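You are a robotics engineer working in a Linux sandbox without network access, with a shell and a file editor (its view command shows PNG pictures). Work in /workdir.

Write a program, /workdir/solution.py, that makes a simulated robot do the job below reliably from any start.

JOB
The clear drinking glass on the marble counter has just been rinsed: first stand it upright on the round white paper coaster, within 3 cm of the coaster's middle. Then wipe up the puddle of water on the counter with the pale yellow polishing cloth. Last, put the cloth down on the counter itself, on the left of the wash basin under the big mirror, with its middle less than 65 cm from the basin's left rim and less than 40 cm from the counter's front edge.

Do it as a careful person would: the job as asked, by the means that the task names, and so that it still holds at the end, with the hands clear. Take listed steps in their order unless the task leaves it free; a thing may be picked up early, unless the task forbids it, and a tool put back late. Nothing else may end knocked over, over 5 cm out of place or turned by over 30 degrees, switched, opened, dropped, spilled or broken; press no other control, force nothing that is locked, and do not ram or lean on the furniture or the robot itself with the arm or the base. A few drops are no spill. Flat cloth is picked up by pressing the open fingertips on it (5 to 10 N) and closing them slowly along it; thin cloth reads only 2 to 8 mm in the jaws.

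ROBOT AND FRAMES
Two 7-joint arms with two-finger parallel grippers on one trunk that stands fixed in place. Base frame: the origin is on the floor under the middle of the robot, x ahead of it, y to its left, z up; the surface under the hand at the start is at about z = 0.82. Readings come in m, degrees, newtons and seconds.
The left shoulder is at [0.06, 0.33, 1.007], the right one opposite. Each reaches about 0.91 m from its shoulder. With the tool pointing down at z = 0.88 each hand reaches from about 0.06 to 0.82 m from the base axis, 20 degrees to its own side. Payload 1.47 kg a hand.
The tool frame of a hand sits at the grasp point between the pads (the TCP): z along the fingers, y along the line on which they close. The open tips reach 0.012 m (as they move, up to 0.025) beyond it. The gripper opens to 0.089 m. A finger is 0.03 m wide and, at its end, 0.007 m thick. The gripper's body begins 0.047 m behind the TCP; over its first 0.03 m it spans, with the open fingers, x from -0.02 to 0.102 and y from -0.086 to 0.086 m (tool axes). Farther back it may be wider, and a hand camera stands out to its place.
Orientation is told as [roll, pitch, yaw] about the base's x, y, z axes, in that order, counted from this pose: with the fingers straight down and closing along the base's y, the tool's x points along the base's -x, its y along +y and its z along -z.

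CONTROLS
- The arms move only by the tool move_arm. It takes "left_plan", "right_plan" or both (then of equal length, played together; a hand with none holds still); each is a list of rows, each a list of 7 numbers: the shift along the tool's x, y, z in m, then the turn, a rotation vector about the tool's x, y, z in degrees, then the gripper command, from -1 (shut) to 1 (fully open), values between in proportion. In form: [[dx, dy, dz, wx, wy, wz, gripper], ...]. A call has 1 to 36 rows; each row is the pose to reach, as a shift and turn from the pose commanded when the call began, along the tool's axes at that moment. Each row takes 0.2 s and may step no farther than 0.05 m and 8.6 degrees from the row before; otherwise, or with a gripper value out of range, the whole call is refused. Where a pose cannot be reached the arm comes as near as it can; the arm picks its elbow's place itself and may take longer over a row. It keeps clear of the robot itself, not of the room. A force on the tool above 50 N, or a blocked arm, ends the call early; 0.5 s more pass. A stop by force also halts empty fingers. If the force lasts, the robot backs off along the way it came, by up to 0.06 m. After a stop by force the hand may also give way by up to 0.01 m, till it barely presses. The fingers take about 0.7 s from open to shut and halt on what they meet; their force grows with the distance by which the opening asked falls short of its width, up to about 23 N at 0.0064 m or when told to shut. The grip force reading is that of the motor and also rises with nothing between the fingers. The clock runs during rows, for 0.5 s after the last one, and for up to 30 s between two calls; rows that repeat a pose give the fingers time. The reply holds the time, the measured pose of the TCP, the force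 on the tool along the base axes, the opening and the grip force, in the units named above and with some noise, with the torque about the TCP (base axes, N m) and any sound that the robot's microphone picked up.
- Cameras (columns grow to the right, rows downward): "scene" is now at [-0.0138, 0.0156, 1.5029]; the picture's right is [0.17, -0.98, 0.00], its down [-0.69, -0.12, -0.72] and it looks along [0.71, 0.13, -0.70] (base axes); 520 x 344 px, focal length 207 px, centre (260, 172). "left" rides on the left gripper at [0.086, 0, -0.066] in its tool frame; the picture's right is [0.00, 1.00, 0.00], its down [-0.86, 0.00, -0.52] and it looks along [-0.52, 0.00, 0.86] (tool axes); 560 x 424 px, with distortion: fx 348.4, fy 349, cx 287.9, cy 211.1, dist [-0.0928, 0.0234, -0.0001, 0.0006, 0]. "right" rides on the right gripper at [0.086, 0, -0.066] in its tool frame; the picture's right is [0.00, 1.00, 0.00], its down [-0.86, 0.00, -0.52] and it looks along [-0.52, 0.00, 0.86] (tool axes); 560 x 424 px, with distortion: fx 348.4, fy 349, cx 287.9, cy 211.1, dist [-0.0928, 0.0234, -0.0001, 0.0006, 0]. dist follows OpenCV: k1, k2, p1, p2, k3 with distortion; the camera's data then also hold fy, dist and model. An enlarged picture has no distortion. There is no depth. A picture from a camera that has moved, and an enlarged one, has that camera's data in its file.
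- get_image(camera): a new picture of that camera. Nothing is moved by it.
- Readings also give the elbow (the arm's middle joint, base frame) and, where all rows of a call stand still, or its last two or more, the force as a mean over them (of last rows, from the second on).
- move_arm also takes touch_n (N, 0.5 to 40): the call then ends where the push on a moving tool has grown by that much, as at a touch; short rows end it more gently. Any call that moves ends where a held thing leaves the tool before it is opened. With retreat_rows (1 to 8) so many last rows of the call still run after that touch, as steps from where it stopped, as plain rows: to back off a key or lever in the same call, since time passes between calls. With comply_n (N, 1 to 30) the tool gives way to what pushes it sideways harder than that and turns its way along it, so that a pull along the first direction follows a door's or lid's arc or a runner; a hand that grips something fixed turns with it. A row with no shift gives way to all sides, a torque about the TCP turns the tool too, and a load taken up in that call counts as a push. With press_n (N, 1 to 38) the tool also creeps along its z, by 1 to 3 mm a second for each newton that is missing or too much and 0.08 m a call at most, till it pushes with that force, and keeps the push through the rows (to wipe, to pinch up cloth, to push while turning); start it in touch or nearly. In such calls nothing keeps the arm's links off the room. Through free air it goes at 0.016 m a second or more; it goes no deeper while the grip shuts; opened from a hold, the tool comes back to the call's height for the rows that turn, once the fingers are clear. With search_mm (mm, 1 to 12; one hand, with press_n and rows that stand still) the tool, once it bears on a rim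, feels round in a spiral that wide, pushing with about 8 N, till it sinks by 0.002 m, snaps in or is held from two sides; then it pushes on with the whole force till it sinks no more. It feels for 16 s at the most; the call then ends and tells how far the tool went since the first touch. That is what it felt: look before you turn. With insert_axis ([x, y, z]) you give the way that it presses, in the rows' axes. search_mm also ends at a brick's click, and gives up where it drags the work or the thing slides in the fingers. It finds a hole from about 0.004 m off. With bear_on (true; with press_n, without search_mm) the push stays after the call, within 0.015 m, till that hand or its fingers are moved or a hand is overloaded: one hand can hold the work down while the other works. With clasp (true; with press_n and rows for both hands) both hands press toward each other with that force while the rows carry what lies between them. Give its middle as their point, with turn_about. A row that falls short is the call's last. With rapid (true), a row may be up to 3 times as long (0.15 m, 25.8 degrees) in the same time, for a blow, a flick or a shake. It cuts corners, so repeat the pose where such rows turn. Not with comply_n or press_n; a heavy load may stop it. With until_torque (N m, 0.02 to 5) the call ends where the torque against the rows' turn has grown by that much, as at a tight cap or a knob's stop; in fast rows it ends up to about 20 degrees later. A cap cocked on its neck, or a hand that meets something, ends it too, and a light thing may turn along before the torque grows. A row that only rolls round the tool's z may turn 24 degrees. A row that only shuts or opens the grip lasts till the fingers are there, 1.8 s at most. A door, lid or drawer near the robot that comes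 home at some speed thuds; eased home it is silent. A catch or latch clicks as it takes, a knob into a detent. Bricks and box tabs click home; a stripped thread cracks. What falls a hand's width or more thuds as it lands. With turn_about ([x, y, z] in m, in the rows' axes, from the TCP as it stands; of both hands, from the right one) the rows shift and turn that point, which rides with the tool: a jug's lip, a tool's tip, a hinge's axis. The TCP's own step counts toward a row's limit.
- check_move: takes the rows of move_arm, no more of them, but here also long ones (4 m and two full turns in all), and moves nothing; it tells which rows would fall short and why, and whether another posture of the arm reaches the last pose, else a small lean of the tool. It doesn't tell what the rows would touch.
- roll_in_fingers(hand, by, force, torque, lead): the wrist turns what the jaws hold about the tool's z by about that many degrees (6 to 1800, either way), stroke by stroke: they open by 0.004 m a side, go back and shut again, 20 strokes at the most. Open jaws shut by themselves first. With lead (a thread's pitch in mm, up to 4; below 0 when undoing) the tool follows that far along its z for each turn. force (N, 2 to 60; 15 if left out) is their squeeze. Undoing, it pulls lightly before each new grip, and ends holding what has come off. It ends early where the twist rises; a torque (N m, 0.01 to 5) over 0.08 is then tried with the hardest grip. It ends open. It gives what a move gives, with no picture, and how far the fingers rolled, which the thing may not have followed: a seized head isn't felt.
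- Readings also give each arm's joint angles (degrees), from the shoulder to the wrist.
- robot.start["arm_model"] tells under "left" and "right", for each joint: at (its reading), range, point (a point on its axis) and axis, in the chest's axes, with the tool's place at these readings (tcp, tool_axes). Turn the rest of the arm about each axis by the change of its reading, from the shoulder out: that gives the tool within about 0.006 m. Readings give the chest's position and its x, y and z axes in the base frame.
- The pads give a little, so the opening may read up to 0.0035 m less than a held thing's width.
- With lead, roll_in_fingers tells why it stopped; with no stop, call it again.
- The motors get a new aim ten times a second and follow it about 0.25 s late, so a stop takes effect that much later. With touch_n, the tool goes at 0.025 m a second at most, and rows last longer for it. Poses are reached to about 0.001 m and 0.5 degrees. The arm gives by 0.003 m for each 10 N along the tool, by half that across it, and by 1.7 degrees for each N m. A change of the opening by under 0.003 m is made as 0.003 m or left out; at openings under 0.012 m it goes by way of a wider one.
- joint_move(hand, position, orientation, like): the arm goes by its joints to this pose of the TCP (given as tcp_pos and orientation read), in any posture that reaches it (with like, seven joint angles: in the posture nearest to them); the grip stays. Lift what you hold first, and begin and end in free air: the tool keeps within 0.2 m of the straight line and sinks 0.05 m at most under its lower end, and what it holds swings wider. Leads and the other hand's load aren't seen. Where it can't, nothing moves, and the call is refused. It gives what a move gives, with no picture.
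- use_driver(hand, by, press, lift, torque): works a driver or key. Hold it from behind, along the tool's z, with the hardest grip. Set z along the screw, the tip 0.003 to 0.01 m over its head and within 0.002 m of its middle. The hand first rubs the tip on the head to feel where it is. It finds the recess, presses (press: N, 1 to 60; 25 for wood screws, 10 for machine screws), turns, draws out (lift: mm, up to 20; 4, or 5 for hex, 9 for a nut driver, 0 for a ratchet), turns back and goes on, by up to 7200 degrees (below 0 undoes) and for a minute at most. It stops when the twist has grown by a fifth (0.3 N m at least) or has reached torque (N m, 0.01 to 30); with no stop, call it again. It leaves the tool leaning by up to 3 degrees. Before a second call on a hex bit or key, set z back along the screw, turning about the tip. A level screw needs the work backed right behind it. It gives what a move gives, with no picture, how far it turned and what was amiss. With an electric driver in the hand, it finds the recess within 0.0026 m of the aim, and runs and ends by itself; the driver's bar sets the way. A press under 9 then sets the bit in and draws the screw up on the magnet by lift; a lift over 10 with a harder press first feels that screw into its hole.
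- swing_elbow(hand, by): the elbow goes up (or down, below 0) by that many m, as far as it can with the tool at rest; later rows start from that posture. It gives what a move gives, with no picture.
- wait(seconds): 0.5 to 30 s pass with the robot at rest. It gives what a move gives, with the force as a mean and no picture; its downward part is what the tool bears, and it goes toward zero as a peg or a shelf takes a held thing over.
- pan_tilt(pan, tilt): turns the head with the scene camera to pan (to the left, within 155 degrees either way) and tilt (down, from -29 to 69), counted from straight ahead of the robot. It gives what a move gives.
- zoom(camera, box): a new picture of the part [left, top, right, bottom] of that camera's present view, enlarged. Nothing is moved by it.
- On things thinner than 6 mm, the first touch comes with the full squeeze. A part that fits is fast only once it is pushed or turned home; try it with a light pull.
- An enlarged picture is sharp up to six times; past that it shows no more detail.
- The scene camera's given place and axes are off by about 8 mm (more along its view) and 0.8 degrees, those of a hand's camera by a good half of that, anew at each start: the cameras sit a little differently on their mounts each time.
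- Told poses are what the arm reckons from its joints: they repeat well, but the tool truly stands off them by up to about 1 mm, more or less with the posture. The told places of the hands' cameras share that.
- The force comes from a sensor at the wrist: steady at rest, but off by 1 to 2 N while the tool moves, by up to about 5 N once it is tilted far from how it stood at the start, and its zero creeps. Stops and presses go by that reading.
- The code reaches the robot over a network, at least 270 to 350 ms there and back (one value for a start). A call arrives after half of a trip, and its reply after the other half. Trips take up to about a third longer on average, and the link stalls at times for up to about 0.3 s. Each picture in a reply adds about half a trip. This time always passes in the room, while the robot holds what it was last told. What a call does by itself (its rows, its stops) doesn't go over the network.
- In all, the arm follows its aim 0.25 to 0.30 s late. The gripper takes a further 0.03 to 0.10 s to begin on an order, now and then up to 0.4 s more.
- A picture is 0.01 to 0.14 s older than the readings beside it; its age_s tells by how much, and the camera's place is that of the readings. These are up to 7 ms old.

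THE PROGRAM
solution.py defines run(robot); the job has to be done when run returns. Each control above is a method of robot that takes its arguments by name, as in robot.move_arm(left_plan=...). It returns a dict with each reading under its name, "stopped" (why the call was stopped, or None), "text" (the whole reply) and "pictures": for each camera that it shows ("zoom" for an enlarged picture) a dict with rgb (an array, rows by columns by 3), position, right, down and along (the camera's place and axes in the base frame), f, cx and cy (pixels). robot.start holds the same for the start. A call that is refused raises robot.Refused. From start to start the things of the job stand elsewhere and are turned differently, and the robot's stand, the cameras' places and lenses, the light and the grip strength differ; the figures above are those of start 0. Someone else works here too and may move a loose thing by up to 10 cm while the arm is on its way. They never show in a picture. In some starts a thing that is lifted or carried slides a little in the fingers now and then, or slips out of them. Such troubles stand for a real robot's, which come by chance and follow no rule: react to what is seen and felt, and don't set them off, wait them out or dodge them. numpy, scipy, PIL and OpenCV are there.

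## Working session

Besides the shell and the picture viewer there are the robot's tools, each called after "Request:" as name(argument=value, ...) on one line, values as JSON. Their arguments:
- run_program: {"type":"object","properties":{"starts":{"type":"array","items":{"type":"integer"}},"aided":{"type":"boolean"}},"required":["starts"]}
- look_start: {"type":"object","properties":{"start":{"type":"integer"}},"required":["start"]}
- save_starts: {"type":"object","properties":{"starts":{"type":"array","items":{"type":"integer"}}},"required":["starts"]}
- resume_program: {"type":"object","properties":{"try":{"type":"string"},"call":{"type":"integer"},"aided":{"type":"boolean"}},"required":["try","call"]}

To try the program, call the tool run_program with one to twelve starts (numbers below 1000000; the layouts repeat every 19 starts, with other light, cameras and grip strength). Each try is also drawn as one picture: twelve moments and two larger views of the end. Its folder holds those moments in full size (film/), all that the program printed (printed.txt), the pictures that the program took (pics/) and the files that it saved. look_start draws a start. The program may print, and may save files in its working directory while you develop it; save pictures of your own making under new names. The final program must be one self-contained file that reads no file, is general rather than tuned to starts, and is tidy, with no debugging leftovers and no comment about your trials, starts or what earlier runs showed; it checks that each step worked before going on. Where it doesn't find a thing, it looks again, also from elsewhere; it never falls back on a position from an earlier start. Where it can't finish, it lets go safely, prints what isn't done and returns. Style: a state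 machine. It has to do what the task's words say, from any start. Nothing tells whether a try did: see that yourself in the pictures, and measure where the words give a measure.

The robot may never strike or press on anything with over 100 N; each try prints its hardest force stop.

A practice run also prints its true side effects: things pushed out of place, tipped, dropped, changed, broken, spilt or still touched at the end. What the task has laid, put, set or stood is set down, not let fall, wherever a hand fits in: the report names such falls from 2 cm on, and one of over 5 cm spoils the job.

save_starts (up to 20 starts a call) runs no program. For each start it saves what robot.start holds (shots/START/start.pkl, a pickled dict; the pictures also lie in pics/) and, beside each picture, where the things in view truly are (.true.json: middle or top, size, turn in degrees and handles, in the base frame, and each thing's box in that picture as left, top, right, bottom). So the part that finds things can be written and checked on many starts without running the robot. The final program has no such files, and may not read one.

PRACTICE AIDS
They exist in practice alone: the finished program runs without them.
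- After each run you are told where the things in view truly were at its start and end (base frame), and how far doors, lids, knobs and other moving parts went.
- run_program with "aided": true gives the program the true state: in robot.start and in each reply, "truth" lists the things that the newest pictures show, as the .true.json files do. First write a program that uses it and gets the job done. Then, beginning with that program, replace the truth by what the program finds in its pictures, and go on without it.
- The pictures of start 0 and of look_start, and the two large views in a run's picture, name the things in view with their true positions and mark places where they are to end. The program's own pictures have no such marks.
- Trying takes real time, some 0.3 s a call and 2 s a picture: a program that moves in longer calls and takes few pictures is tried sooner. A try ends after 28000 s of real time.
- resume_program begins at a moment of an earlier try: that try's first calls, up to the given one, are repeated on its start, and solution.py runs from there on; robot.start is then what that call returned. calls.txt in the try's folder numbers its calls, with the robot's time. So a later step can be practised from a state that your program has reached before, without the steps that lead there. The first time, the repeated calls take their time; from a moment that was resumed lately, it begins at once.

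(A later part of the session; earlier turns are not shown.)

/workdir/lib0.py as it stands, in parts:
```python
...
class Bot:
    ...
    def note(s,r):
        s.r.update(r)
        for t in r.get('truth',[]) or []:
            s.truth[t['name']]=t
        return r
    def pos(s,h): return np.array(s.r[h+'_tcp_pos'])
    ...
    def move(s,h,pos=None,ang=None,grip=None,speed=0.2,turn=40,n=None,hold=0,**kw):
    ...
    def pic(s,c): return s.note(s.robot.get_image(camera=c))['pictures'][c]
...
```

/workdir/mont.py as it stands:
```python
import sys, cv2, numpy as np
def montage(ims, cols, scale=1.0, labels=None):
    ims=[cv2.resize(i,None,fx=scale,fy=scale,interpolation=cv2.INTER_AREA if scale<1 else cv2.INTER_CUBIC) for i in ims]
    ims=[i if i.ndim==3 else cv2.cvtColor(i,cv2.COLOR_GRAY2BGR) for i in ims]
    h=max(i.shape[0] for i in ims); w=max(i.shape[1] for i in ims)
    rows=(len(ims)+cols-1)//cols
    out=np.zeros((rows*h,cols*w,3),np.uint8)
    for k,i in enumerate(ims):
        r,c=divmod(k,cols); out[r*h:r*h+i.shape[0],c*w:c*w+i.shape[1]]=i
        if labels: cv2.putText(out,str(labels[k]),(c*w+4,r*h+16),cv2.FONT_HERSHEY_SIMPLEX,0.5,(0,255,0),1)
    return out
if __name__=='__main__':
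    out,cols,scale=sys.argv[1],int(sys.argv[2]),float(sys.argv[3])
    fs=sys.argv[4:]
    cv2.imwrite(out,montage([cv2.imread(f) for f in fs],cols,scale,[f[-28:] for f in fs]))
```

Request:
run_program(starts=[0,1,2,3,4,5], aided=true)

```text
start 0: the program ran to its end; ended at 60 s after 33 calls; force stops 0; side effects: none; picture: runs/007_start0/film.png
truly, at the start (base frame, m): drinking glass middle [0.649, -0.193, 0.864], turned -151.0 degrees; right coaster top [0.589, 0.187, 0.82], turned -131.0 degrees; polishing cloth middle [0.821, -0.108, 0.919], its own corners [[0.912, -0.001, 0.921], [0.914, -0.216, 0.921], [0.909, -0.221, 0.918], [0.949, 0.021, 0.918]], 54% lying open; wash counter top [0.51, 0.03, 0.82], turned -90.0 degrees; paper coaster middle [0.589, 0.187, 0.82], turned -151.0 degrees; top supply drawer middle [0.514, 0.09, 0.643], slid to 0.0 (shut 0.0, open 0.36)
truly, at the end (base frame, m): drinking glass middle [0.59, 0.191, 0.864], turned -115.0 degrees; right coaster top [0.589, 0.187, 0.82], turned -131.0 degrees; polishing cloth middle [0.821, -0.108, 0.919], its own corners [[0.912, -0.001, 0.921], [0.914, -0.216, 0.921], [0.909, -0.221, 0.918], [0.949, 0.021, 0.918]], 54% lying open; wash counter top [0.51, 0.03, 0.82], turned -90.0 degrees; bamboo box drawer middle [0.802, -0.096, 0.853], slid to 0.0 (shut 0.0, open 0.15); bamboo box middle [0.839, -0.096, 0.868], turned -90.0 degrees; mirror light button middle [0.965, 0.099, 1.13], slid to -0.0 (shut 0.0, open 0.004); bamboo tissue holder middle [0.989, -0.017, 0.875], turned -90.0 degrees; guest soap middle [0.834, -0.405, 0.835], turned -60.0 degrees; soap dish middle [0.825, -0.407, 0.826], turned -108.0 degrees; paper coaster middle [0.589, 0.187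, 0.82], turned -151.0 degrees
truly, parts that move: top supply drawer slides from 0 (shut) to 360 (open) mm: 0 at the start, 0 to 0 on the way, 0 at the end; bamboo box drawer slides from 0 (shut) to 150 (open) mm: 0 at the start, 0 to 0 on the way, 0 at the end; mirror light button slides from 0 (shut) to 4 (open) mm: -0 at the start, -0 to -0 on the way, -0 at the end
8828] [13.5 24.9 -0.2] F [0.2, -0.2, 0.0] None T [0.0, 0.05, -0.03] op 0.049 0.1 q [22.7, 18.1, -5.7, 118.3, -0.6, 18.8, 4.7] None []
34.4 right [ 0.6397 -0.1544  0.8835] [13.5 24.9 -0.4] F [0.7, 1.1, 0.7] [0.29, 0.18, 0.16] T [-0.04, 0.08, 0.0] op 0.0094 19.0 q [22.9, 18.1, -6.0, 118.3, -1.0, 19.0, 5.1] None []
37.3 right [ 0.6399 -0.1553  0.9083] [13.3 24.9 -0.1] F [0.3, -0.1, -3.2] [0.22, -0.11, -3.18] T [0.1, 0.09, -0.04] op 0.0094 17.8 q [22.6, 15.5, -5.8, 117.2, -0.7, 22.5, 4.7] None []
  GLASS lifted [0.652, -0.191, 0.889] 1 [0.844, 0.934] coaster [0.589, 0.187, 0.82]
42.1 right [0.5823 0.1184 0.9089] [36.1 25.1 -0.2] F [0.4, -0.2, -3.1] [0.38, -0.23, -3.27] T [0.11, 0.14, -0.02] op 0.0094 18.2 q [38.4, 29.8, 3.1, 95.5, -7.4, 29.9, 10.3] None []
  GLASS near [0.607, 0.089, 0.889] 1 [0.844, 0.934] coaster [0.589, 0.187, 0.82]
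45.1 right [0.5606 0.2147 0.9083] [44.3 25.2  0.1] F [0.3, -0.3, -3.1] [0.38, -0.15, -3.02] T [0.11, 0.14, -0.02] op 0.0094 18.4 q [43.1, 40.3, 6.2, 78.7, -8.6, 36.2, 8.4] None []
  GLASS over [0.59, 0.19, 0.889] 1 [0.843, 0.934] coaster [0.589, 0.187, 0.82]
47.8 right [0.5616 0.2157 0.8849] [44.4 25.2 -0. ] F [0.3, -0.3, -2.1] None T [0.05, 0.15, -0.03] op 0.0094 18.3 q [43.3, 42.2, 5.9, 79.5, -9.0, 33.6, 8.8] stopped in row 4 (right hand): the force on the tool changed by as much as was asked; the commanded pose now lies on the row's line, as far along as the tool got ["stopped in row 4 (right hand): the force on the tool changed by as much as was asked; the commanded pose now lies on the row's line, as far along as the tool got"]
50.5 right [0.5606 0.2161 0.8849] [44.3 25.2  0.3] F [0.4, -0.6, 0.0] [0.37, -0.41, -0.51] T [0.08, 0.07, 0.0] op 0.0313 0.1 q [43.2, 42.1, 6.0, 79.6, -8.8, 33.5, 8.7] None []
52.6 right [0.5611 0.2162 0.9704] [44.2 25.2  0.3] F [0.3, -0.3, -0.2] None T [0.05, 0.04, -0.02] op 0.0313 0.2 q [42.8, 37.6, 7.1, 72.9, -7.8, 44.7, 7.5] None []
54.4 right [0.5618 0.1602 0.9994] [44.4 30.9 -0.1] F [0.4, -0.6, -0.1] None T [0.08, 0.06, 0.0] op 0.0889 0.1 q [37.5, 24.4, 8.1, 91.7, -5.9, 33.3, 3.6] None []
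  GLASS placed [0.59, 0.191, 0.864] 0 [0.82, 0.908] coaster [0.589, 0.187, 0.82]
57.8 right [ 0.5001 -0.1998  1.1007] [15.  25.1  0.1] F [0.0, -0.3, 0.0] None T [0.02, 0.0, -0.03] op 0.0889 0.0 q [21.7, -22.9, -4.2, 126.5, -3.3, 51.4, 3.9] None []
59.8 right [ 0.6815 -0.1279  1.1004] [16.3 34.9 -0.3] F [0.3, -0.3, 0.6] None T [0.01, 0.08, -0.04] op 0.0889 0.0 q [21.7, 9.5, -3.6, 97.9, -1.4, 37.9, 2.9] None []

start 1: the program ran to its end; ended at 61 s after 33 calls; force stops 0; side effects: none; picture: runs/007_start1/film.png
truly, at the start (base frame, m): drinking glass middle [0.409, -0.205, 0.864], turned 83.0 degrees; right coaster top [0.643, 0.266, 0.82], turned -43.0 degrees; polishing cloth middle [0.771, -0.108, 0.919], its own corners [[0.862, -0.001, 0.921], [0.864, -0.215, 0.921], [0.859, -0.22, 0.918], [0.899, 0.022, 0.918]], 54% lying open; wash counter top [0.46, 0.03, 0.82], turned -90.0 degrees; paper coaster middle [0.643, 0.266, 0.82], turned -64.0 degrees; bamboo box drawer middle [0.752, -0.095, 0.853], slid to 0.0 (shut 0.0, open 0.15); bamboo box middle [0.79, -0.095, 0.868], turned -90.0 degrees
truly, at the end (base frame, m): drinking glass middle [0.648, 0.266, 0.864], turned 141.0 degrees; right coaster top [0.643, 0.266, 0.82], turned -43.0 degrees; polishing cloth middle [0.771, -0.108, 0.919], its own corners [[0.862, -0.001, 0.921], [0.864, -0.215, 0.921], [0.859, -0.22, 0.918], [0.899, 0.022, 0.918]], 54% lying open; wash counter top [0.46, 0.03, 0.82], turned -90.0 degrees; bamboo box drawer middle [0.752, -0.095, 0.853], slid to 0.0 (shut 0.0, open 0.15); bamboo box middle [0.79, -0.095, 0.868], turned -90.0 degrees; mirror light button middle [0.915, 0.099, 1.13], slid to -0.0 (shut 0.0, open 0.004); guest soap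 middle [0.784, -0.387, 0.835], turned -60.0 degrees; bamboo tissue holder middle [0.939, -0.017, 0.875], turned -90.0 degrees; soap dish middle [0.775, -0.389, 0.826], turned -108.0 degrees; hair dryer middle [0.686, 0.745, 0.857], turned -90.0 degrees
truly, parts that move: bamboo box drawer slides from 0 (shut) to 150 (open) mm: 0 at the start, 0 to 0 on the way, 0 at the end; mirror light button slides from 0 (shut) to 4 (open) mm: -0 at the start, -0 to -0 on the way, -0 at the end; top supply drawer slides from 0 (shut) to 360 (open) mm: 0 at the start, 0 to 0 on the way, 0 at the end
, 0.5] None T [0.01, -0.03, 0.01] op 0.0489 0.0 q [55.2, 27.9, -2.3, 99.1, 3.1, 38.3, -6.2] None []
31.6 left [ 0.4418 -0.1832  0.8785] [-57.2  15.   -0.2] F [-0.3, 0.2, 1.3] [-0.43, 0.51, 1.01] T [-0.08, 0.12, 0.0] op 0.0081 19.3 q [54.9, 27.7, -2.1, 99.3, 3.6, 38.0, -6.5] None []
33.6 left [ 0.443  -0.1834  0.9023] [-57.3  15.    0.3] F [-0.7, 0.4, -2.6] [-0.4, 0.37, -2.56] T [0.03, -0.19, 0.01] op 0.0081 18.6 q [55.1, 26.0, -2.3, 97.8, 2.7, 41.2, -5.9] None []
  GLASS lifted [0.412, -0.207, 0.888] 1 [0.842, 0.933] coaster [0.643, 0.266, 0.82]
40.0 left [0.6076 0.214  0.9011] [-15.7  15.   -0.2] F [-0.7, 0.1, -2.5] [-0.42, 0.2, -2.54] T [0.11, -0.11, 0.01] op 0.0081 19.0 q [33.0, 12.7, -22.1, 118.4, 10.3, 35.1, -11.4] None []
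  GLASS near [0.6, 0.175, 0.888] 1 [0.843, 0.933] coaster [0.643, 0.266, 0.82]
43.1 left [0.6471 0.3056 0.9038] [-6.3 14.7  0.2] F [-0.6, -0.1, -2.5] [-0.41, 0.05, -2.65] T [0.14, -0.07, 0.0] op 0.0081 18.7 q [25.3, 18.2, -24.8, 111.1, 13.4, 38.3, -13.3] None []
  GLASS over [0.646, 0.266, 0.891] 1 [0.845, 0.936] coaster [0.643, 0.266, 0.82]
45.8 left [0.6475 0.3053 0.88  ] [-6.3 14.5  0. ] F [-0.6, 0.0, -2.0] None T [0.07, -0.01, -0.01] op 0.0072 17.3 q [24.2, 20.4, -23.5, 112.1, 15.3, 35.3, -14.7] stopped in row 4 (left hand): the force on the tool changed by as much as was asked; the commanded pose now lies on the row's line, as far along as the tool got ["stopped in row 4 (left hand): the force on the tool changed by as much as was asked; the commanded pose now lies on the row's line, as far along as the tool got"]
48.3 left [0.6474 0.3057 0.8804] [-6.3 14.7  0.2] F [-0.5, -0.1, 0.6] [-0.49, -0.04, 0.02] T [0.03, -0.04, 0.0] op 0.0315 0.0 q [24.4, 20.3, -23.7, 112.3, 15.0, 35.1, -14.4] None []
50.3 left [0.6475 0.3059 0.9702] [-6.3 14.7  0.3] F [-0.4, -0.1, 0.3] None T [0.01, -0.04, 0.0] op 0.0315 0.0 q [25.6, 13.4, -25.5, 105.8, 9.0, 47.7, -10.1] None []
51.9 left [0.6042 0.2702 0.9984] [-6.1 31.4 -0.4] F [-0.4, 0.2, 0.2] None T [-0.02, -0.03, -0.01] op 0.0888 0.0 q [30.3, -4.9, -24.0, 129.6, -3.8, 23.6, 2.7] None []
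  GLASS placed [0.648, 0.266, 0.864] 0 [0.82, 0.908] coaster [0.643, 0.266, 0.82]
55.8 left [0.3008 0.6693 1.1334] [55.2 -0.   0.4] F [0.1, -0.2, 0.1] None T [0.03, 0.01, -0.01] op 0.0888 0.1 q [1.1, -16.8, -45.7, 100.8, -12.3, 91.1, 11.5] None []
60.7 right [ 0.6303 -0.1287  1.101 ] [17.3 35.2 -0.1] F [-0.2, 0.7, -0.2] None T [-0.09, -0.02, -0.07] op 0.0888 0.0 q [25.6, -0.1, -5.8, 109.6, -2.6, 35.4, 4.2] None []

start 2: the program crashed; ended at 12 s after 9 calls; force stops 0; side effects: none; picture: runs/007_start2/film.png
truly, at the start (base frame, m): drinking glass middle [0.632, -0.153, 0.864], turned -15.0 degrees; right coaster top [0.646, 0.399, 0.82], turned -177.0 degrees; polishing cloth middle [0.871, -0.058, 0.919], its own corners [[0.962, 0.049, 0.921], [0.964, -0.166, 0.921], [0.959, -0.171, 0.918], [0.999, 0.071, 0.918]], 54% lying open; wash counter top [0.56, 0.08, 0.82], turned -90.0 degrees
truly, at the end (base frame, m): drinking glass middle [0.632, -0.153, 0.864], turned -15.0 degrees; right coaster top [0.646, 0.399, 0.82], turned -177.0 degrees; polishing cloth middle [0.871, -0.058, 0.919], its own corners [[0.962, 0.049, 0.921], [0.964, -0.166, 0.921], [0.959, -0.171, 0.918], [0.999, 0.071, 0.918]], 54% lying open; wash counter top [0.56, 0.08, 0.82], turned -90.0 degrees
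7.1 left [0.3001 0.6701 1.1303] [54.9 -0.2  0. ] F [0.2, 0.1, -0.2] None T [-0.01, 0.04, 0.01] op 0.0888 0.1 q [-12.3, -13.6, -36.1, 101.3, -8.0, 90.0, 7.3] None []
7.1 right [ 0.3004 -0.6702  1.1297] [-54.9  -0.    0. ] F [-0.1, -0.2, -0.1] None T [0.03, 0.0, 0.0] op 0.0888 0.0 q [-39.2, -11.1, -13.5, 101.6, -2.5, 89.2, 2.4] None []
Traceback (most recent call last):
  File "solution.py", line 102, in run
    g=np.array(b.truth['drinking glass']['centre']); c=np.array(b.truth['paper coaster']['centre'])
                                                                ~~~~~~~^^^^^^^^^^^^^^^^^
KeyError: 'paper coaster'

start 3: the program ran to its end; ended at 62 s after 33 calls; force stops 0; side effects: none; picture: runs/007_start3/film.png
truly, at the start (base frame, m): drinking glass middle [0.544, -0.218, 0.864], turned -150.0 degrees; right coaster top [0.404, 0.305, 0.82], turned -103.0 degrees; polishing cloth middle [0.821, -0.058, 0.919], its own corners [[0.912, 0.049, 0.921], [0.914, -0.166, 0.921], [0.909, -0.171, 0.918], [0.949, 0.071, 0.918]], 54% lying open; wash counter top [0.51, 0.08, 0.82], turned -90.0 degrees; paper coaster middle [0.404, 0.305, 0.82], turned -124.0 degrees; basin tap knob middle [0.848, -0.64, 0.879], turned to 0.0 degrees (shut 0.0, open 90.0)
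truly, at the end (base frame, m): drinking glass middle [0.404, 0.309, 0.864], turned -98.0 degrees; right coaster top [0.404, 0.305, 0.82], turned -103.0 degrees; polishing cloth middle [0.821, -0.058, 0.919], its own corners [[0.912, 0.049, 0.921], [0.914, -0.166, 0.921], [0.909, -0.171, 0.918], [0.949, 0.071, 0.918]], 54% lying open; wash counter top [0.51, 0.08, 0.82], turned -90.0 degrees; bamboo box drawer middle [0.802, -0.046, 0.853], slid to 0.0 (shut 0.0, open 0.15); bamboo box middle [0.839, -0.046, 0.868], turned -90.0 degrees; mirror light button middle [0.965, 0.149, 1.13], slid to -0.0 (shut 0.0, open 0.004); bamboo tissue holder middle [0.989, 0.033, 0.875], turned -90.0 degrees; guest soap middle [0.834, -0.337, 0.835], turned -60.0 degrees; soap dish middle [0.825, -0.339, 0.826], turned -108.0 degrees
truly, parts that move: basin tap knob turns from 0 (shut) to 90 (open) degrees: 0 at the start, 0 to 0 on the way, 0 at the end; top supply drawer slides from 0 (shut) to 360 (open) mm: 0 at the start, 0 to 0 on the way, 0 at the end; bamboo box drawer slides from 0 (shut) to 150 (open) mm: 0 at the start, 0 to 0 on the way, 0 at the end; wash basin stopper turns from 0 (shut) to 90 (open) degrees: 90 at the start, 90 to 90 on the way, 90 at the end; mirror light button slides from 0 (shut) to 4 (open) mm: -0 at the start, -0 to -0 on the way, -0 at the end
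F [0.3, -0.4, 0.1] None T [0.05, 0.05, 0.02] op 0.0492 0.0 q [-10.0, 2.1, 27.6, 137.9, -7.5, 20.2, 11.1] None []
35.5 right [ 0.5343 -0.1787  0.8811] [12.8 20.3  0. ] F [-0.2, 0.3, 1.5] [0.0, -0.39, 0.54] T [-0.13, -0.02, 0.0] op 0.0085 19.7 q [-10.0, 1.9, 27.6, 138.1, -7.3, 20.2, 11.1] None []
37.6 right [ 0.5354 -0.1796  0.9049] [12.7 20.2  0.3] F [0.2, -0.5, -3.3] [0.04, -0.41, -3.05] T [0.18, 0.05, 0.02] op 0.0085 19.9 q [-9.9, -1.1, 27.7, 136.6, -2.4, 24.3, 7.1] None []
  GLASS lifted [0.547, -0.216, 0.888] 1 [0.843, 0.933] coaster [0.404, 0.305, 0.82]
43.9 right [0.3992 0.2292 0.9047] [52.5 20.  -0.2] F [0.2, -0.4, -3.4] [0.16, -0.29, -3.36] T [0.13, 0.11, 0.01] op 0.0085 19.5 q [27.0, 31.8, 38.2, 98.1, -33.7, 39.8, 28.2] None []
  GLASS near [0.432, 0.208, 0.888] 1 [0.843, 0.933] coaster [0.404, 0.305, 0.82]
46.8 right [0.3685 0.3238 0.9055] [61.7 19.8 -0. ] F [0.6, -0.5, -3.3] [0.47, -0.18, -3.38] T [0.13, 0.18, 0.04] op 0.0085 19.7 q [40.0, 45.8, 37.2, 75.6, -35.7, 49.0, 21.8] None []
  GLASS over [0.404, 0.308, 0.889] 1 [0.844, 0.934] coaster [0.404, 0.305, 0.82]
49.5 right [0.3691 0.324  0.8817] [61.7 19.7 -0.1] F [0.2, -0.7, -2.6] None T [0.1, 0.1, 0.0] op 0.0085 19.6 q [40.5, 47.4, 35.8, 76.7, -36.8, 46.3, 22.7] stopped in row 4 (right hand): the force on the tool changed by as much as was asked; the commanded pose now lies on the row's line, as far along as the tool got ["stopped in row 4 (right hand): the force on the tool changed by as much as was asked; the commanded pose now lies on the row's line, as far along as the tool got"]
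51.9 right [0.3688 0.3238 0.882 ] [61.7 19.9  0. ] F [0.4, -0.4, -0.3] [0.29, -0.35, -0.76] T [0.06, 0.05, 0.02] op 0.0311 0.1 q [40.4, 47.2, 35.9, 77.1, -36.8, 46.0, 22.7] None []
54.0 right [0.3688 0.324  0.9699] [61.7 19.9  0. ] F [0.2, -0.2, -0.7] None T [0.07, 0.0, 0.01] op 0.0311 0.0 q [41.0, 42.8, 38.3, 69.8, -32.2, 56.8, 18.8] None []
55.2 right [0.385  0.271  0.9978] [61.5 31.   0.3] F [0.3, -0.9, -0.4] None T [0.14, 0.03, 0.06] op 0.0888 0.0 q [25.5, 26.6, 42.4, 96.1, -29.7, 34.7, 18.6] None []
  GLASS placed [0.404, 0.309, 0.864] 0 [0.82, 0.908] coaster [0.404, 0.305, 0.82]
59.1 right [ 0.4993 -0.2006  1.1023] [15.1 25.1 -0.3] F [0.1, -0.3, -0.3] None T [0.04, -0.01, 0.02] op 0.0888 0.0 q [-6.4, -24.6, 19.3, 126.2, 10.8, 52.4, -6.7] None []
61.2 right [ 0.682  -0.0771  1.1007] [19.4 34.9  0.1] F [0.1, 0.1, 0.0] None T [0.0, 0.01, 0.01] op 0.0888 0.1 q [-2.3, 14.7, 28.2, 92.7, -13.9, 39.9, 11.5] None []

start 4: the program ran to its end; ended at 62 s after 33 calls; force stops 0; side effects: none; picture: runs/007_start4/film.png
truly, at the start (base frame, m): drinking glass middle [0.516, -0.131, 0.864], turned 16.0 degrees; right coaster top [0.459, 0.213, 0.82], turned 99.0 degrees; polishing cloth middle [0.771, -0.158, 0.919], its own corners [[0.862, -0.051, 0.921], [0.864, -0.266, 0.921], [0.859, -0.271, 0.918], [0.899, -0.029, 0.918]], 54% lying open; wash counter top [0.46, -0.02, 0.82], turned -90.0 degrees; paper coaster middle [0.459, 0.213, 0.82], turned 78.0 degrees; bamboo box drawer middle [0.752, -0.146, 0.853], slid to 0.0 (shut 0.0, open 0.15); bamboo box middle [0.789, -0.146, 0.868], turned -90.0 degrees; top supply drawer middle [0.464, 0.04, 0.643], slid to 0.0 (shut 0.0, open 0.36)
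truly, at the end (base frame, m): drinking glass middle [0.461, 0.214, 0.864], turned 47.0 degrees; right coaster top [0.459, 0.213, 0.82], turned 99.0 degrees; polishing cloth middle [0.771, -0.158, 0.919], its own corners [[0.862, -0.051, 0.921], [0.864, -0.266, 0.921], [0.859, -0.271, 0.918], [0.899, -0.029, 0.918]], 54% lying open; wash counter top [0.46, -0.02, 0.82], turned -90.0 degrees; bamboo box drawer middle [0.752, -0.146, 0.853], slid to 0.0 (shut 0.0, open 0.15); bamboo box middle [0.789, -0.146, 0.868], turned -90.0 degrees; mirror light button middle [0.915, 0.049, 1.13], slid to -0.0 (shut 0.0, open 0.004); guest soap middle [0.784, -0.42, 0.835], turned -60.0 degrees; soap dish middle [0.775, -0.422, 0.826], turned -108.0 degrees; bamboo tissue holder middle [0.939, -0.067, 0.875], turned -90.0 degrees; hair dryer middle [0.686, 0.695, 0.857], turned -90.0 degrees
truly, parts that move: bamboo box drawer slides from 0 (shut) to 150 (open) mm: 0 at the start, 0 to 0 on the way, 0 at the end; top supply drawer slides from 0 (shut) to 360 (open) mm: 0 at the start, 0 to 0 on the way, 0 at the end; mirror light button slides from 0 (shut) to 4 (open) mm: -0 at the start, -0 to -0 on the way, -0 at the end
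0.08, -0.07, 0.03] op 0.0488 0.1 q [19.3, 32.6, 26.5, 95.5, -19.4, 41.5, 8.1] None []
33.4 left [ 0.5442 -0.1027  0.8791] [-45.4  14.6  -0.6] F [0.1, 1.0, 2.0] [-0.3, -0.1, 0.49] T [-0.08, 0.11, -0.03] op 0.0079 22.1 q [18.8, 32.6, 27.0, 95.5, -18.7, 41.5, 7.4] None []
35.4 left [ 0.5446 -0.1028  0.9021] [-45.5  14.6   0. ] F [-0.3, 0.1, -3.2] [-0.45, 0.06, -3.03] T [0.05, -0.14, 0.0] op 0.0079 21.6 q [18.8, 30.9, 27.4, 94.1, -18.0, 44.5, 7.0] None []
  GLASS lifted [0.518, -0.132, 0.887] 1 [0.842, 0.932] coaster [0.459, 0.213, 0.82]
40.3 left [0.4904 0.1533 0.903 ] [-24.1  14.9  -0.1] F [-0.2, -0.7, -3.6] [-0.28, -0.3, -3.53] T [0.2, -0.1, 0.02] op 0.0079 21.6 q [-0.3, -5.2, 22.5, 138.7, 4.9, 31.3, -5.6] None []
  GLASS near [0.476, 0.117, 0.888] 1 [0.843, 0.933] coaster [0.459, 0.213, 0.82]
43.5 left [0.47   0.2514 0.9028] [-16.6  15.1  -0. ] F [-0.3, -0.5, -3.4] [-0.41, -0.28, -3.44] T [0.18, -0.09, 0.02] op 0.0079 22.1 q [-3.8, -14.4, 14.5, 147.9, 9.8, 31.4, -13.6] None []
  GLASS over [0.46, 0.213, 0.887] 1 [0.842, 0.932] coaster [0.459, 0.213, 0.82]
46.2 left [0.471  0.2517 0.8802] [-16.6  15.   -0.1] F [-0.2, -0.4, -3.2] None T [0.16, -0.07, 0.01] op 0.0079 21.7 q [-3.7, -11.1, 14.6, 149.2, 9.6, 26.9, -13.6] stopped in row 4 (left hand): the force on the tool changed by as much as was asked; the commanded pose now lies on the row's line, as far along as the tool got ["stopped in row 4 (left hand): the force on the tool changed by as much as was asked; the commanded pose now lies on the row's line, as far along as the tool got"]
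48.6 left [0.4705 0.2514 0.8802] [-16.6  15.3   0.2] F [0.0, -0.5, -0.1] [0.0, -0.42, -0.83] T [0.06, -0.01, 0.02] op 0.0307 0.0 q [-3.8, -11.3, 14.8, 149.5, 9.4, 26.5, -13.3] None []
50.7 left [0.47   0.2514 0.97  ] [-16.6  15.3   0.2] F [-0.2, -0.3, -0.1] None T [0.03, -0.04, 0.0] op 0.0312 0.1 q [-3.5, -21.0, 13.0, 141.6, 9.2, 44.1, -13.1] None []
52.2 left [0.4231 0.2241 0.9996] [-16.   30.8  -0.2] F [-0.7, -1.0, -0.8] None T [0.11, -0.14, 0.08] op 0.0883 0.0 q [3.2, -42.0, 13.4, 158.2, 17.2, 33.0, -12.3] None []
  GLASS placed [0.461, 0.214, 0.864] 0 [0.82, 0.908] coaster [0.459, 0.213, 0.82]
56.5 left [0.3019 0.6708 1.1292] [55.  -0.1  0.1] F [0.6, -0.4, 0.5] None T [0.05, 0.08, 0.0] op 0.0883 0.1 q [-38.3, -10.8, -14.3, 101.4, -2.7, 89.2, 2.7] None []
61.2 right [ 0.6307 -0.1785  1.1016] [13.6 35.  -0. ] F [-0.2, -0.3, -0.2] None T [0.02, -0.04, 0.02] op 0.0888 0.1 q [40.4, -3.1, -24.8, 112.5, -3.8, 35.4, 4.0] None []

start 5: the program ran to its end; ended at 62 s after 33 calls; force stops 0; side effects: none; picture: runs/007_start5/film.png
truly, at the start (base frame, m): drinking glass middle [0.466, -0.334, 0.864], turned -91.0 degrees; right coaster top [0.478, 0.105, 0.82], turned 8.0 degrees; polishing cloth middle [0.871, -0.158, 0.919], its own corners [[0.962, -0.051, 0.921], [0.964, -0.266, 0.921], [0.959, -0.271, 0.918], [0.999, -0.029, 0.918]], 54% lying open; wash counter top [0.56, -0.02, 0.82], turned -90.0 degrees; paper coaster middle [0.478, 0.105, 0.82], turned -12.0 degrees; top supply drawer middle [0.564, 0.04, 0.643], slid to 0.0 (shut 0.0, open 0.36)
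truly, at the end (base frame, m): drinking glass middle [0.478, 0.107, 0.864], turned -44.0 degrees; right coaster top [0.478, 0.105, 0.82], turned 8.0 degrees; polishing cloth middle [0.871, -0.158, 0.919], its own corners [[0.962, -0.051, 0.921], [0.964, -0.266, 0.921], [0.959, -0.271, 0.918], [0.999, -0.029, 0.918]], 54% lying open; wash counter top [0.56, -0.02, 0.82], turned -90.0 degrees; bamboo box drawer middle [0.852, -0.146, 0.853], slid to 0.0 (shut 0.0, open 0.15); bamboo box middle [0.889, -0.146, 0.868], turned -90.0 degrees; mirror light button middle [1.015, 0.049, 1.13], slid to -0.0 (shut 0.0, open 0.004); bamboo tissue holder middle [1.039, -0.067, 0.875], turned -90.0 degrees
truly, parts that move: top supply drawer slides from 0 (shut) to 360 (open) mm: 0 at the start, 0 to 0 on the way, 0 at the end; bamboo box drawer slides from 0 (shut) to 150 (open) mm: 0 at the start, 0 to 0 on the way, 0 at the end; mirror light button slides from 0 (shut) to 4 (open) mm: -0 at the start, -0 to -0 on the way, -0 at the end
15.2 -0.1] F [0.0, 0.0, 0.1] None T [0.02, -0.01, 0.02] op 0.0488 0.0 q [8.2, -12.8, -2.9, 152.0, -5.2, 25.7, 10.1] None []
37.9 right [ 0.4649 -0.2944  0.8775] [-0.5 15.2 -0.2] F [0.0, 0.2, 0.2] [-0.08, 0.12, 0.08] T [-0.04, 0.08, 0.03] op 0.0084 3.3 q [8.1, -12.8, -2.8, 151.9, -5.4, 25.8, 10.3] None []
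39.9 right [ 0.4675 -0.294   0.9027] [-0.6 15.2  0.1] F [0.0, -0.1, -3.0] [-0.08, -0.17, -2.96] T [0.14, -0.01, 0.01] op 0.0087 5.8 q [8.4, -15.8, -3.0, 149.8, -4.5, 30.9, 9.5] None []
  GLASS lifted [0.467, -0.333, 0.884] 7 [0.834, 0.935] coaster [0.478, 0.105, 0.82]
45.2 right [0.4516 0.0331 0.9025] [35.4 15.   0. ] F [0.0, 0.0, -2.9] [0.08, 0.21, -2.99] T [0.08, 0.07, 0.01] op 0.0087 5.3 q [26.8, 7.7, 16.8, 124.1, -7.6, 33.8, 13.6] None []
  GLASS near [0.474, 0.001, 0.884] 7 [0.834, 0.935] coaster [0.478, 0.105, 0.82]
48.2 right [0.4491 0.132  0.9029] [45.9 15.1 -0.1] F [0.0, -0.1, -2.9] [0.03, 0.06, -2.89] T [0.07, 0.08, 0.01] op 0.0087 5.7 q [32.5, 20.4, 19.4, 107.5, -12.5, 38.6, 12.6] None []
  GLASS over [0.477, 0.105, 0.885] 7 [0.834, 0.935] coaster [0.478, 0.105, 0.82]
50.8 right [0.4494 0.1326 0.8799] [45.9 15.  -0.3] F [0.0, -0.4, -1.8] None T [0.02, 0.07, -0.02] op 0.008 2.7 q [33.2, 22.6, 18.5, 108.4, -14.0, 35.8, 13.9] stopped in row 4 (right hand): the force on the tool changed by as much as was asked; the commanded pose now lies on the row's line, as far along as the tool got ["stopped in row 4 (right hand): the force on the tool changed by as much as was asked; the commanded pose now lies on the row's line, as far along as the tool got"]
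53.4 right [0.45   0.1333 0.8802] [46.1 15.  -0.1] F [0.1, -0.1, 0.0] [0.04, -0.12, -0.61] T [0.01, 0.0, 0.01] op 0.0312 0.0 q [32.9, 22.7, 18.7, 108.2, -13.8, 35.9, 13.4] None []
55.4 right [0.4493 0.1328 0.9699] [46.1 15.  -0.1] F [0.1, -0.2, 0.0] None T [0.02, 0.01, 0.01] op 0.0312 0.0 q [31.6, 16.2, 20.8, 101.7, -9.4, 48.4, 10.1] None []
56.8 right [0.4526 0.0775 0.999 ] [46.1 31.   0.1] F [0.7, 0.1, 0.0] None T [0.0, 0.05, 0.04] op 0.0883 0.1 q [25.6, -1.1, 20.4, 125.4, 1.3, 24.7, -1.0] None []
  GLASS placed [0.478, 0.107, 0.864] 0 [0.82, 0.908] coaster [0.478, 0.105, 0.82]
59.7 right [ 0.5    -0.2004  1.1009] [15.1 25.1 -0.1] F [0.1, -0.1, 0.2] None T [0.02, -0.01, 0.01] op 0.0883 0.1 q [11.2, -23.1, 4.7, 126.6, 1.8, 51.3, 0.0] None []
61.9 right [ 0.7308 -0.1775  1.0976] [11.8 34.8 -0.1] F [0.1, -0.4, -0.6] None T [0.08, -0.06, 0.05] op 0.0883 0.1 q [9.5, 16.6, 4.1, 88.7, -3.1, 40.0, 3.0] None []
```

```bash
cd /workdir; for d in $(ls -d runs/*|tail -6); do echo $d; grep -E "PLAN|GLASS|reach|short|Trace|Error" $d/printed.txt | cut -c1-300; done; ls $d
```

```text
runs/007_start0
PLAN right 25 0.8838558992440915 0.048371225065289236
  GLASS start [0.649, -0.193, 0.864] 0 [0.82, 0.908] coaster [0.589, 0.187, 0.82]
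  GLASS viewc [0.649, -0.193, 0.864] 0 [0.82, 0.908] coaster [0.589, 0.187, 0.82]
  GLASS viewg [0.649, -0.193, 0.864] 0 [0.82, 0.908] coaster [0.589, 0.187, 0.82]
  GLASS viewg2 [0.649, -0.193, 0.864] 0 [0.82, 0.908] coaster [0.589, 0.187, 0.82]
  GLASS hover [0.649, -0.193, 0.864] 0 [0.82, 0.908] coaster [0.589, 0.187, 0.82]
  GLASS lifted [0.652, -0.191, 0.889] 1 [0.844, 0.934] coaster [0.589, 0.187, 0.82]
  GLASS near [0.607, 0.089, 0.889] 1 [0.844, 0.934] coaster [0.589, 0.187, 0.82]
  GLASS over [0.59, 0.19, 0.889] 1 [0.843, 0.934] coaster [0.589, 0.187, 0.82]
  GLASS placed [0.59, 0.191, 0.864] 0 [0.82, 0.908] coaster [0.589, 0.187, 0.82]
runs/007_start1
PLAN left 15 0.878 0.1043782790716632
  GLASS start [0.409, -0.205, 0.864] 0 [0.82, 0.908] coaster [0.643, 0.266, 0.82]
  GLASS viewc [0.409, -0.205, 0.864] 0 [0.82, 0.908] coaster [0.643, 0.266, 0.82]
  GLASS viewg [0.409, -0.205, 0.864] 0 [0.82, 0.908] coaster [0.643, 0.266, 0.82]
  GLASS viewg2 [0.409, -0.205, 0.864] 0 [0.82, 0.908] coaster [0.643, 0.266, 0.82]
  GLASS hover [0.409, -0.205, 0.864] 0 [0.82, 0.908] coaster [0.643, 0.266, 0.82]
  GLASS lifted [0.412, -0.207, 0.888] 1 [0.842, 0.933] coaster [0.643, 0.266, 0.82]
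  GLASS near [0.6, 0.175, 0.888] 1 [0.843, 0.933] coaster [0.643, 0.266, 0.82]
  GLASS over [0.646, 0.266, 0.891] 1 [0.845, 0.936] coaster [0.643, 0.266, 0.82]
  GLASS placed [0.648, 0.266, 0.864] 0 [0.82, 0.908] coaster [0.643, 0.266, 0.82]
runs/007_start2
Traceback (most recent call last):
KeyError: 'paper coaster'
runs/007_start3
PLAN right 20 0.8806748496895758 0.04552767090512355
  GLASS start [0.544, -0.218, 0.864] 0 [0.82, 0.908] coaster [0.404, 0.305, 0.82]
  GLASS viewc [0.544, -0.218, 0.864] 0 [0.82, 0.908] coaster [0.404, 0.305, 0.82]
  GLASS viewg [0.544, -0.218, 0.864] 0 [0.82, 0.908] coaster [0.404, 0.305, 0.82]
  GLASS viewg2 [0.544, -0.218, 0.864] 0 [0.82, 0.908] coaster [0.404, 0.305, 0.82]
  GLASS hover [0.544, -0.218, 0.864] 0 [0.82, 0.908] coaster [0.404, 0.305, 0.82]
  GLASS lifted [0.547, -0.216, 0.888] 1 [0.843, 0.933] coaster [0.404, 0.305, 0.82]
  GLASS near [0.432, 0.208, 0.888] 1 [0.843, 0.933] coaster [0.404, 0.305, 0.82]
  GLASS over [0.404, 0.308, 0.889] 1 [0.844, 0.934] coaster [0.404, 0.305, 0.82]
  GLASS placed [0.404, 0.309, 0.864] 0 [0.82, 0.908] coaster [0.404, 0.305, 0.82]
runs/007_start4
PLAN left 15 0.878 0.09444544180084691
  GLASS start [0.516, -0.131, 0.864] 0 [0.82, 0.908] coaster [0.459, 0.213, 0.82]
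  GLASS viewc [0.516, -0.131, 0.864] 0 [0.82, 0.908] coaster [0.459, 0.213, 0.82]
  GLASS viewg [0.516, -0.131, 0.864] 0 [0.82, 0.908] coaster [0.459, 0.213, 0.82]
  GLASS viewg2 [0.516, -0.131, 0.864] 0 [0.82, 0.908] coaster [0.459, 0.213, 0.82]
  GLASS hover [0.516, -0.131, 0.864] 0 [0.82, 0.908] coaster [0.459, 0.213, 0.82]
  GLASS lifted [0.518, -0.132, 0.887] 1 [0.842, 0.932] coaster [0.459, 0.213, 0.82]
  GLASS near [0.476, 0.117, 0.888] 1 [0.843, 0.933] coaster [0.459, 0.213, 0.82]
  GLASS over [0.46, 0.213, 0.887] 1 [0.842, 0.932] coaster [0.459, 0.213, 0.82]
  GLASS placed [0.461, 0.214, 0.864] 0 [0.82, 0.908] coaster [0.459, 0.213, 0.82]
runs/007_start5
PLAN right 15 0.878 0.08519120227311328
  GLASS start [0.466, -0.334, 0.864] 0 [0.82, 0.908] coaster [0.478, 0.105, 0.82]
  GLASS viewc [0.466, -0.334, 0.864] 0 [0.82, 0.908] coaster [0.478, 0.105, 0.82]
  GLASS viewg [0.466, -0.334, 0.864] 0 [0.82, 0.908] coaster [0.478, 0.105, 0.82]
  GLASS viewg2 [0.466, -0.334, 0.864] 0 [0.82, 0.908] coaster [0.478, 0.105, 0.82]
  GLASS hover [0.466, -0.334, 0.864] 0 [0.82, 0.908] coaster [0.478, 0.105, 0.82]
  GLASS lifted [0.467, -0.333, 0.884] 7 [0.834, 0.935] coaster [0.478, 0.105, 0.82]
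  GLASS near [0.474, 0.001, 0.884] 7 [0.834, 0.935] coaster [0.478, 0.105, 0.82]
  GLASS over [0.477, 0.105, 0.885] 7 [0.834, 0.935] coaster [0.478, 0.105, 0.82]
  GLASS placed [0.478, 0.107, 0.864] 0 [0.82, 0.908] coaster [0.478, 0.105, 0.82]
calls.txt
d_00_scene.png
d_01_tile.png
d_02_tile.png
d_03_tile.png
d_04_tile.png
d_05_tile.png
d_06_tile.png
d_07_coaster.png
d_08_glass.png
d_09_glass.png
d_10_hover.png
d_11_lifted.png
d_12_near.png
d_13_over.png
d_14_placed.png
d_15_cloth.png
film
film.png
log.json
pics
printed.txt
solution.py
```

```bash
cd /workdir; sed -n 3,22p runs/007_start5/printed.txt | cut -c1-150; python3 mont.py tmp/m1.png 4 0.85 runs/007_start5/d_*.png
```

```text
PLAN right 15 0.878 0.08519120227311328
  GLASS start [0.466, -0.334, 0.864] 0 [0.82, 0.908] coaster [0.478, 0.105, 0.82]
17.2 right [0.4484 0.0799 1.0182] [46.7 30.8  0. ] F [-0.2, 0.1, 0.0] None T [-0.01, -0.04, -0.02] op 0.0887 0.1 q [32.5, -2.6, 13.9, 123.6, 1.4, 28.0
  GLASS viewc [0.466, -0.334, 0.864] 0 [0.82, 0.908] coaster [0.478, 0.105, 0.82]
21.6 right [ 0.4378 -0.3898  1.018 ] [-9.3 31.3  0.2] F [0.1, 0.0, 0.0] None T [0.03, -0.03, 0.01] op 0.0887 0.1 q [-0.9, -41.8, -8.0, 155.9, -9.9, 34
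  GLASS viewg [0.466, -0.334, 0.864] 0 [0.82, 0.908] coaster [0.478, 0.105, 0.82]
23.4 right [ 0.4337 -0.3433  0.9794] [-2.2 30.7 -0. ] F [0.0, -0.2, -0.1] None T [0.04, -0.03, 0.03] op 0.0887 0.1 q [3.8, -40.8, -6.5, 161.6, -8.8, 2
  GLASS viewg2 [0.466, -0.334, 0.864] 0 [0.82, 0.908] coaster [0.478, 0.105, 0.82]
25.4 right [ 0.4669 -0.2933  0.9606] [-0.5 15.2 -0.1] F [0.1, 0.0, 0.6] None T [0.03, -0.01, 0.02] op 0.0488 0.0 q [8.9, -21.7, -3.0, 144.3, -4.3, 42.
  GLASS hover [0.466, -0.334, 0.864] 0 [0.82, 0.908] coaster [0.478, 0.105, 0.82]
30.1 right [ 0.4648 -0.2944  0.8772] [-0.5 15.2 -0.1] F [0.0, 0.0, 0.1] None T [0.02, -0.01, 0.02] op 0.0488 0.0 q [8.2, -12.8, -2.9, 152.0, -5.2, 25.
37.9 right [ 0.4649 -0.2944  0.8775] [-0.5 15.2 -0.2] F [0.0, 0.2, 0.2] [-0.08, 0.12, 0.08] T [-0.04, 0.08, 0.03] op 0.0084 3.3 q [8.1, -12.8, -2.8, 1
39.9 right [ 0.4675 -0.294   0.9027] [-0.6 15.2  0.1] F [0.0, -0.1, -3.0] [-0.08, -0.17, -2.96] T [0.14, -0.01, 0.01] op 0.0087 5.8 q [8.4, -15.8, -3.
  GLASS lifted [0.467, -0.333, 0.884] 7 [0.834, 0.935] coaster [0.478, 0.105, 0.82]
45.2 right [0.4516 0.0331 0.9025] [35.4 15.   0. ] F [0.0, 0.0, -2.9] [0.08, 0.21, -2.99] T [0.08, 0.07, 0.01] op 0.0087 5.3 q [26.8, 7.7, 16.8, 124.1
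  GLASS near [0.474, 0.001, 0.884] 7 [0.834, 0.935] coaster [0.478, 0.105, 0.82]
48.2 right [0.4491 0.132  0.9029] [45.9 15.1 -0.1] F [0.0, -0.1, -2.9] [0.03, 0.06, -2.89] T [0.07, 0.08, 0.01] op 0.0087 5.7 q [32.5, 20.4, 19.4, 107
  GLASS over [0.477, 0.105, 0.885] 7 [0.834, 0.935] coaster [0.478, 0.105, 0.82]
50.8 right [0.4494 0.1326 0.8799] [45.9 15.  -0.3] F [0.0, -0.4, -1.8] None T [0.02, 0.07, -0.02] op 0.008 2.7 q [33.2, 22.6, 18.5, 108.4, -14.0, 35.8
53.4 right [0.45   0.1333 0.8802] [46.1 15.  -0.1] F [0.1, -0.1, 0.0] [0.04, -0.12, -0.61] T [0.01, 0.0, 0.01] op 0.0312 0.0 q [32.9, 22.7, 18.7, 108.
```

View /workdir/tmp/m1.png

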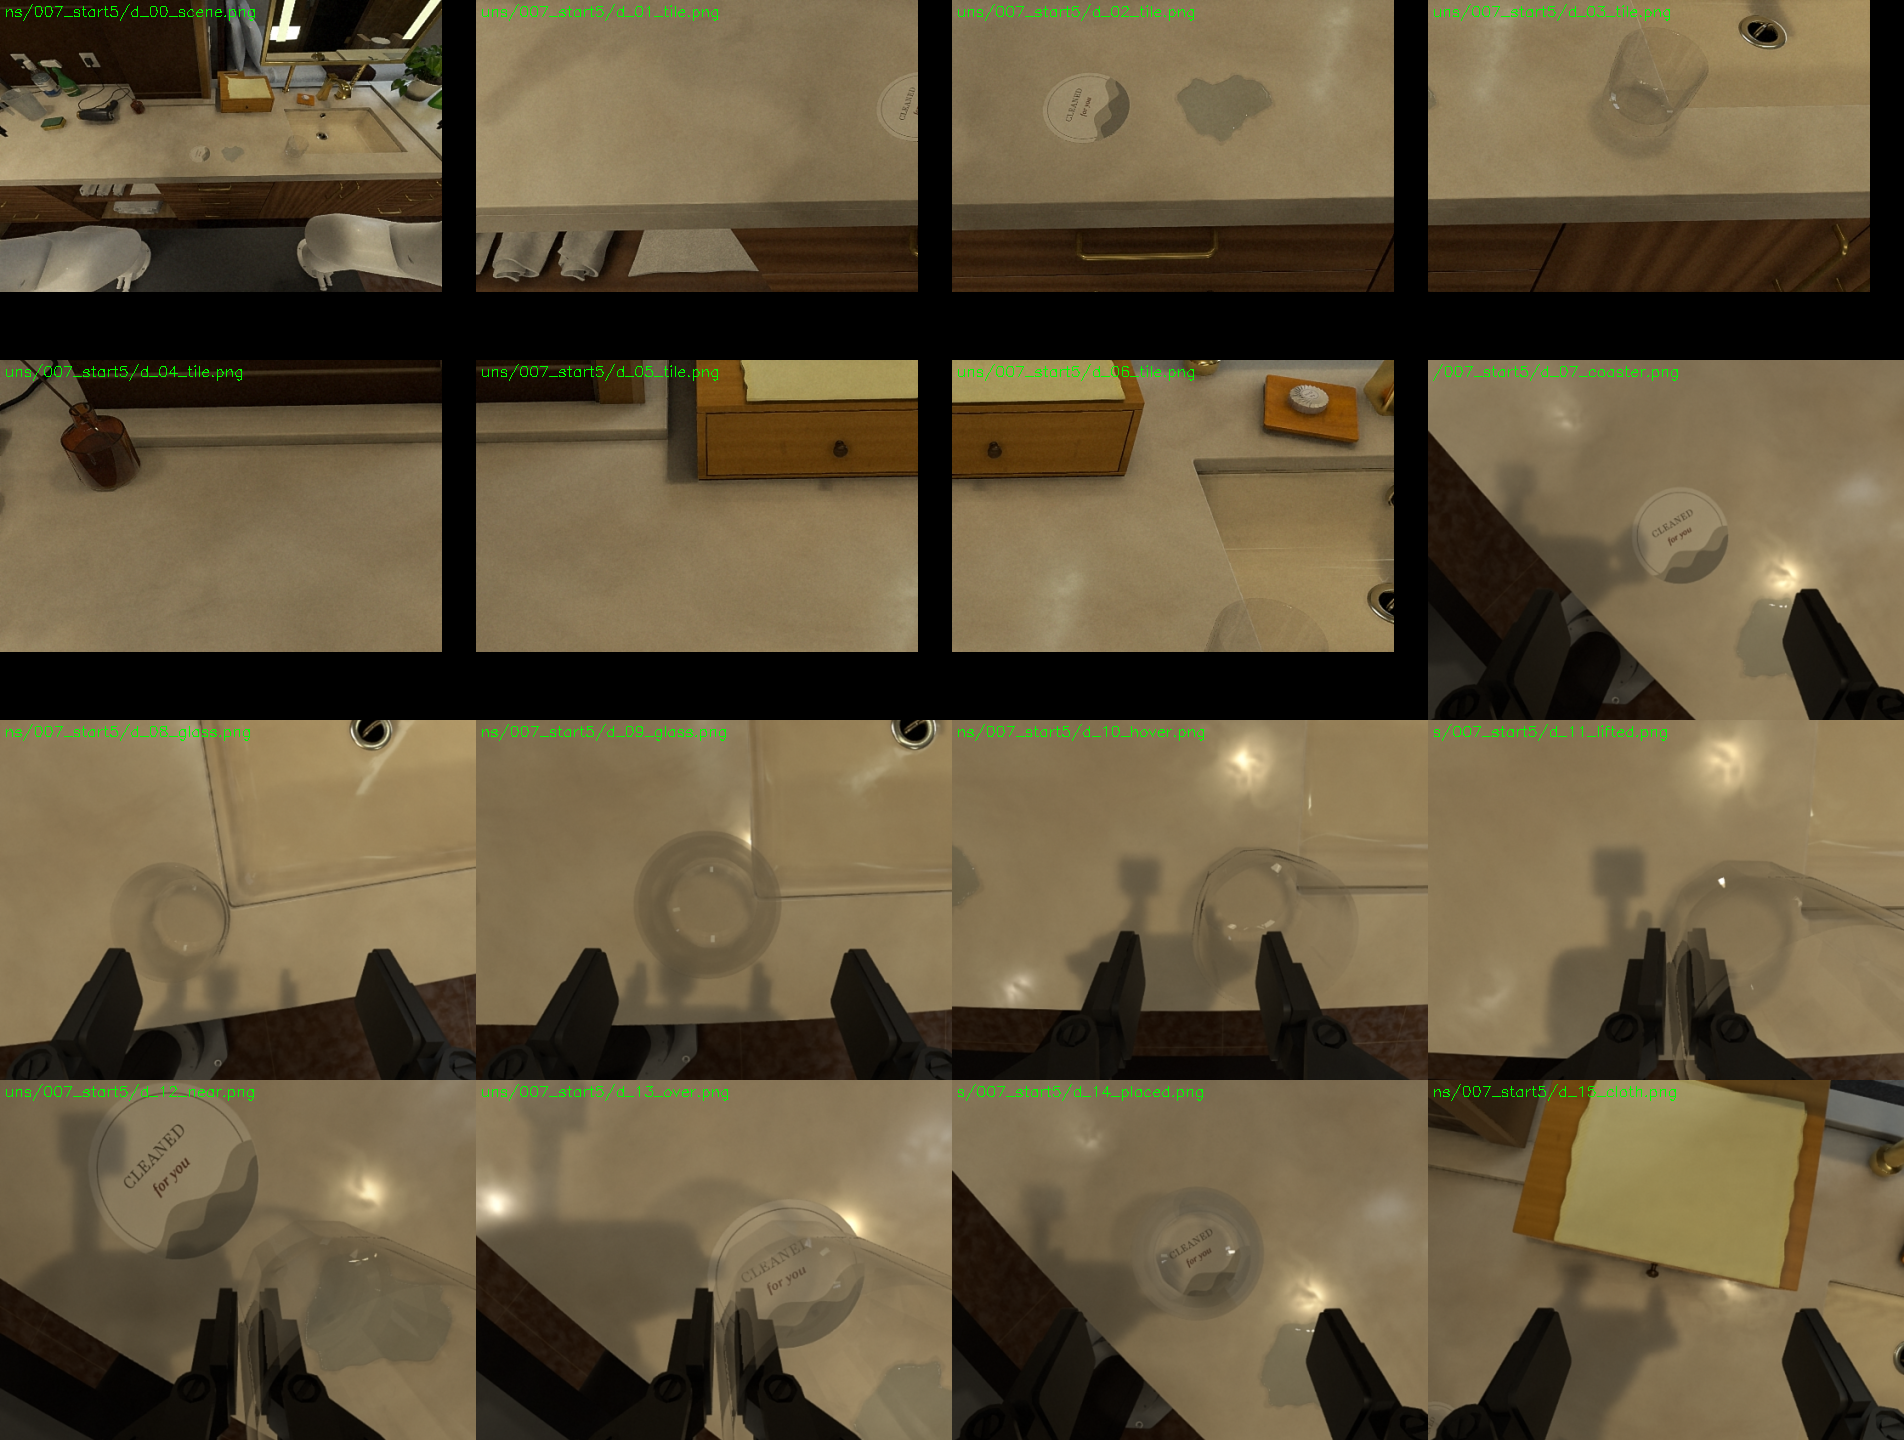

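```bash
cd /workdir; sed -n 16,21p runs/007_start5/calls.txt; cp exp.py collect.py; cat > exp.py <<'E'
def run(robot):
    b=Bot(robot); b.note(robot.wait(seconds=0.5)); h='right'; b.grip[h]=0.1
    def S(n): print(n,b.r['time'],b.r[h+'_opening'],b.r[h+'_grip_force'],b.r[h+'_wrist_torque'],b.r[h+'_ft_force'])
    b.show=lambda h,r:None
    b.move(h,grip=-1,n=8,hold=2); S('ramp')
    b.move(h,grip=-1,n=3); S('again')
    b.move(h,grip=-0.5,n=1); S('open')
    b.move(h,grip=-1,n=1); S('single')
    b.move(h,grip=0.1,n=1); S('open')
    b.move(h,grip=-0.5,n=1); S('half')
    b.move(h,grip=-1,n=1,hold=2); S('single')
    b.move(h,b.pos(h)+[0,0,0.025],speed=0.05,hold=3); S('lift')
    b.pic(h); print(b.truth['drinking glass'])
E
cat lib0.py exp.py > solution.py
```

```text
16 25.4 s move_arm
17 25.7 s get_image
18 30.1 s move_arm
19 37.9 s move_arm
20 39.9 s move_arm
21 40.2 s get_image
```

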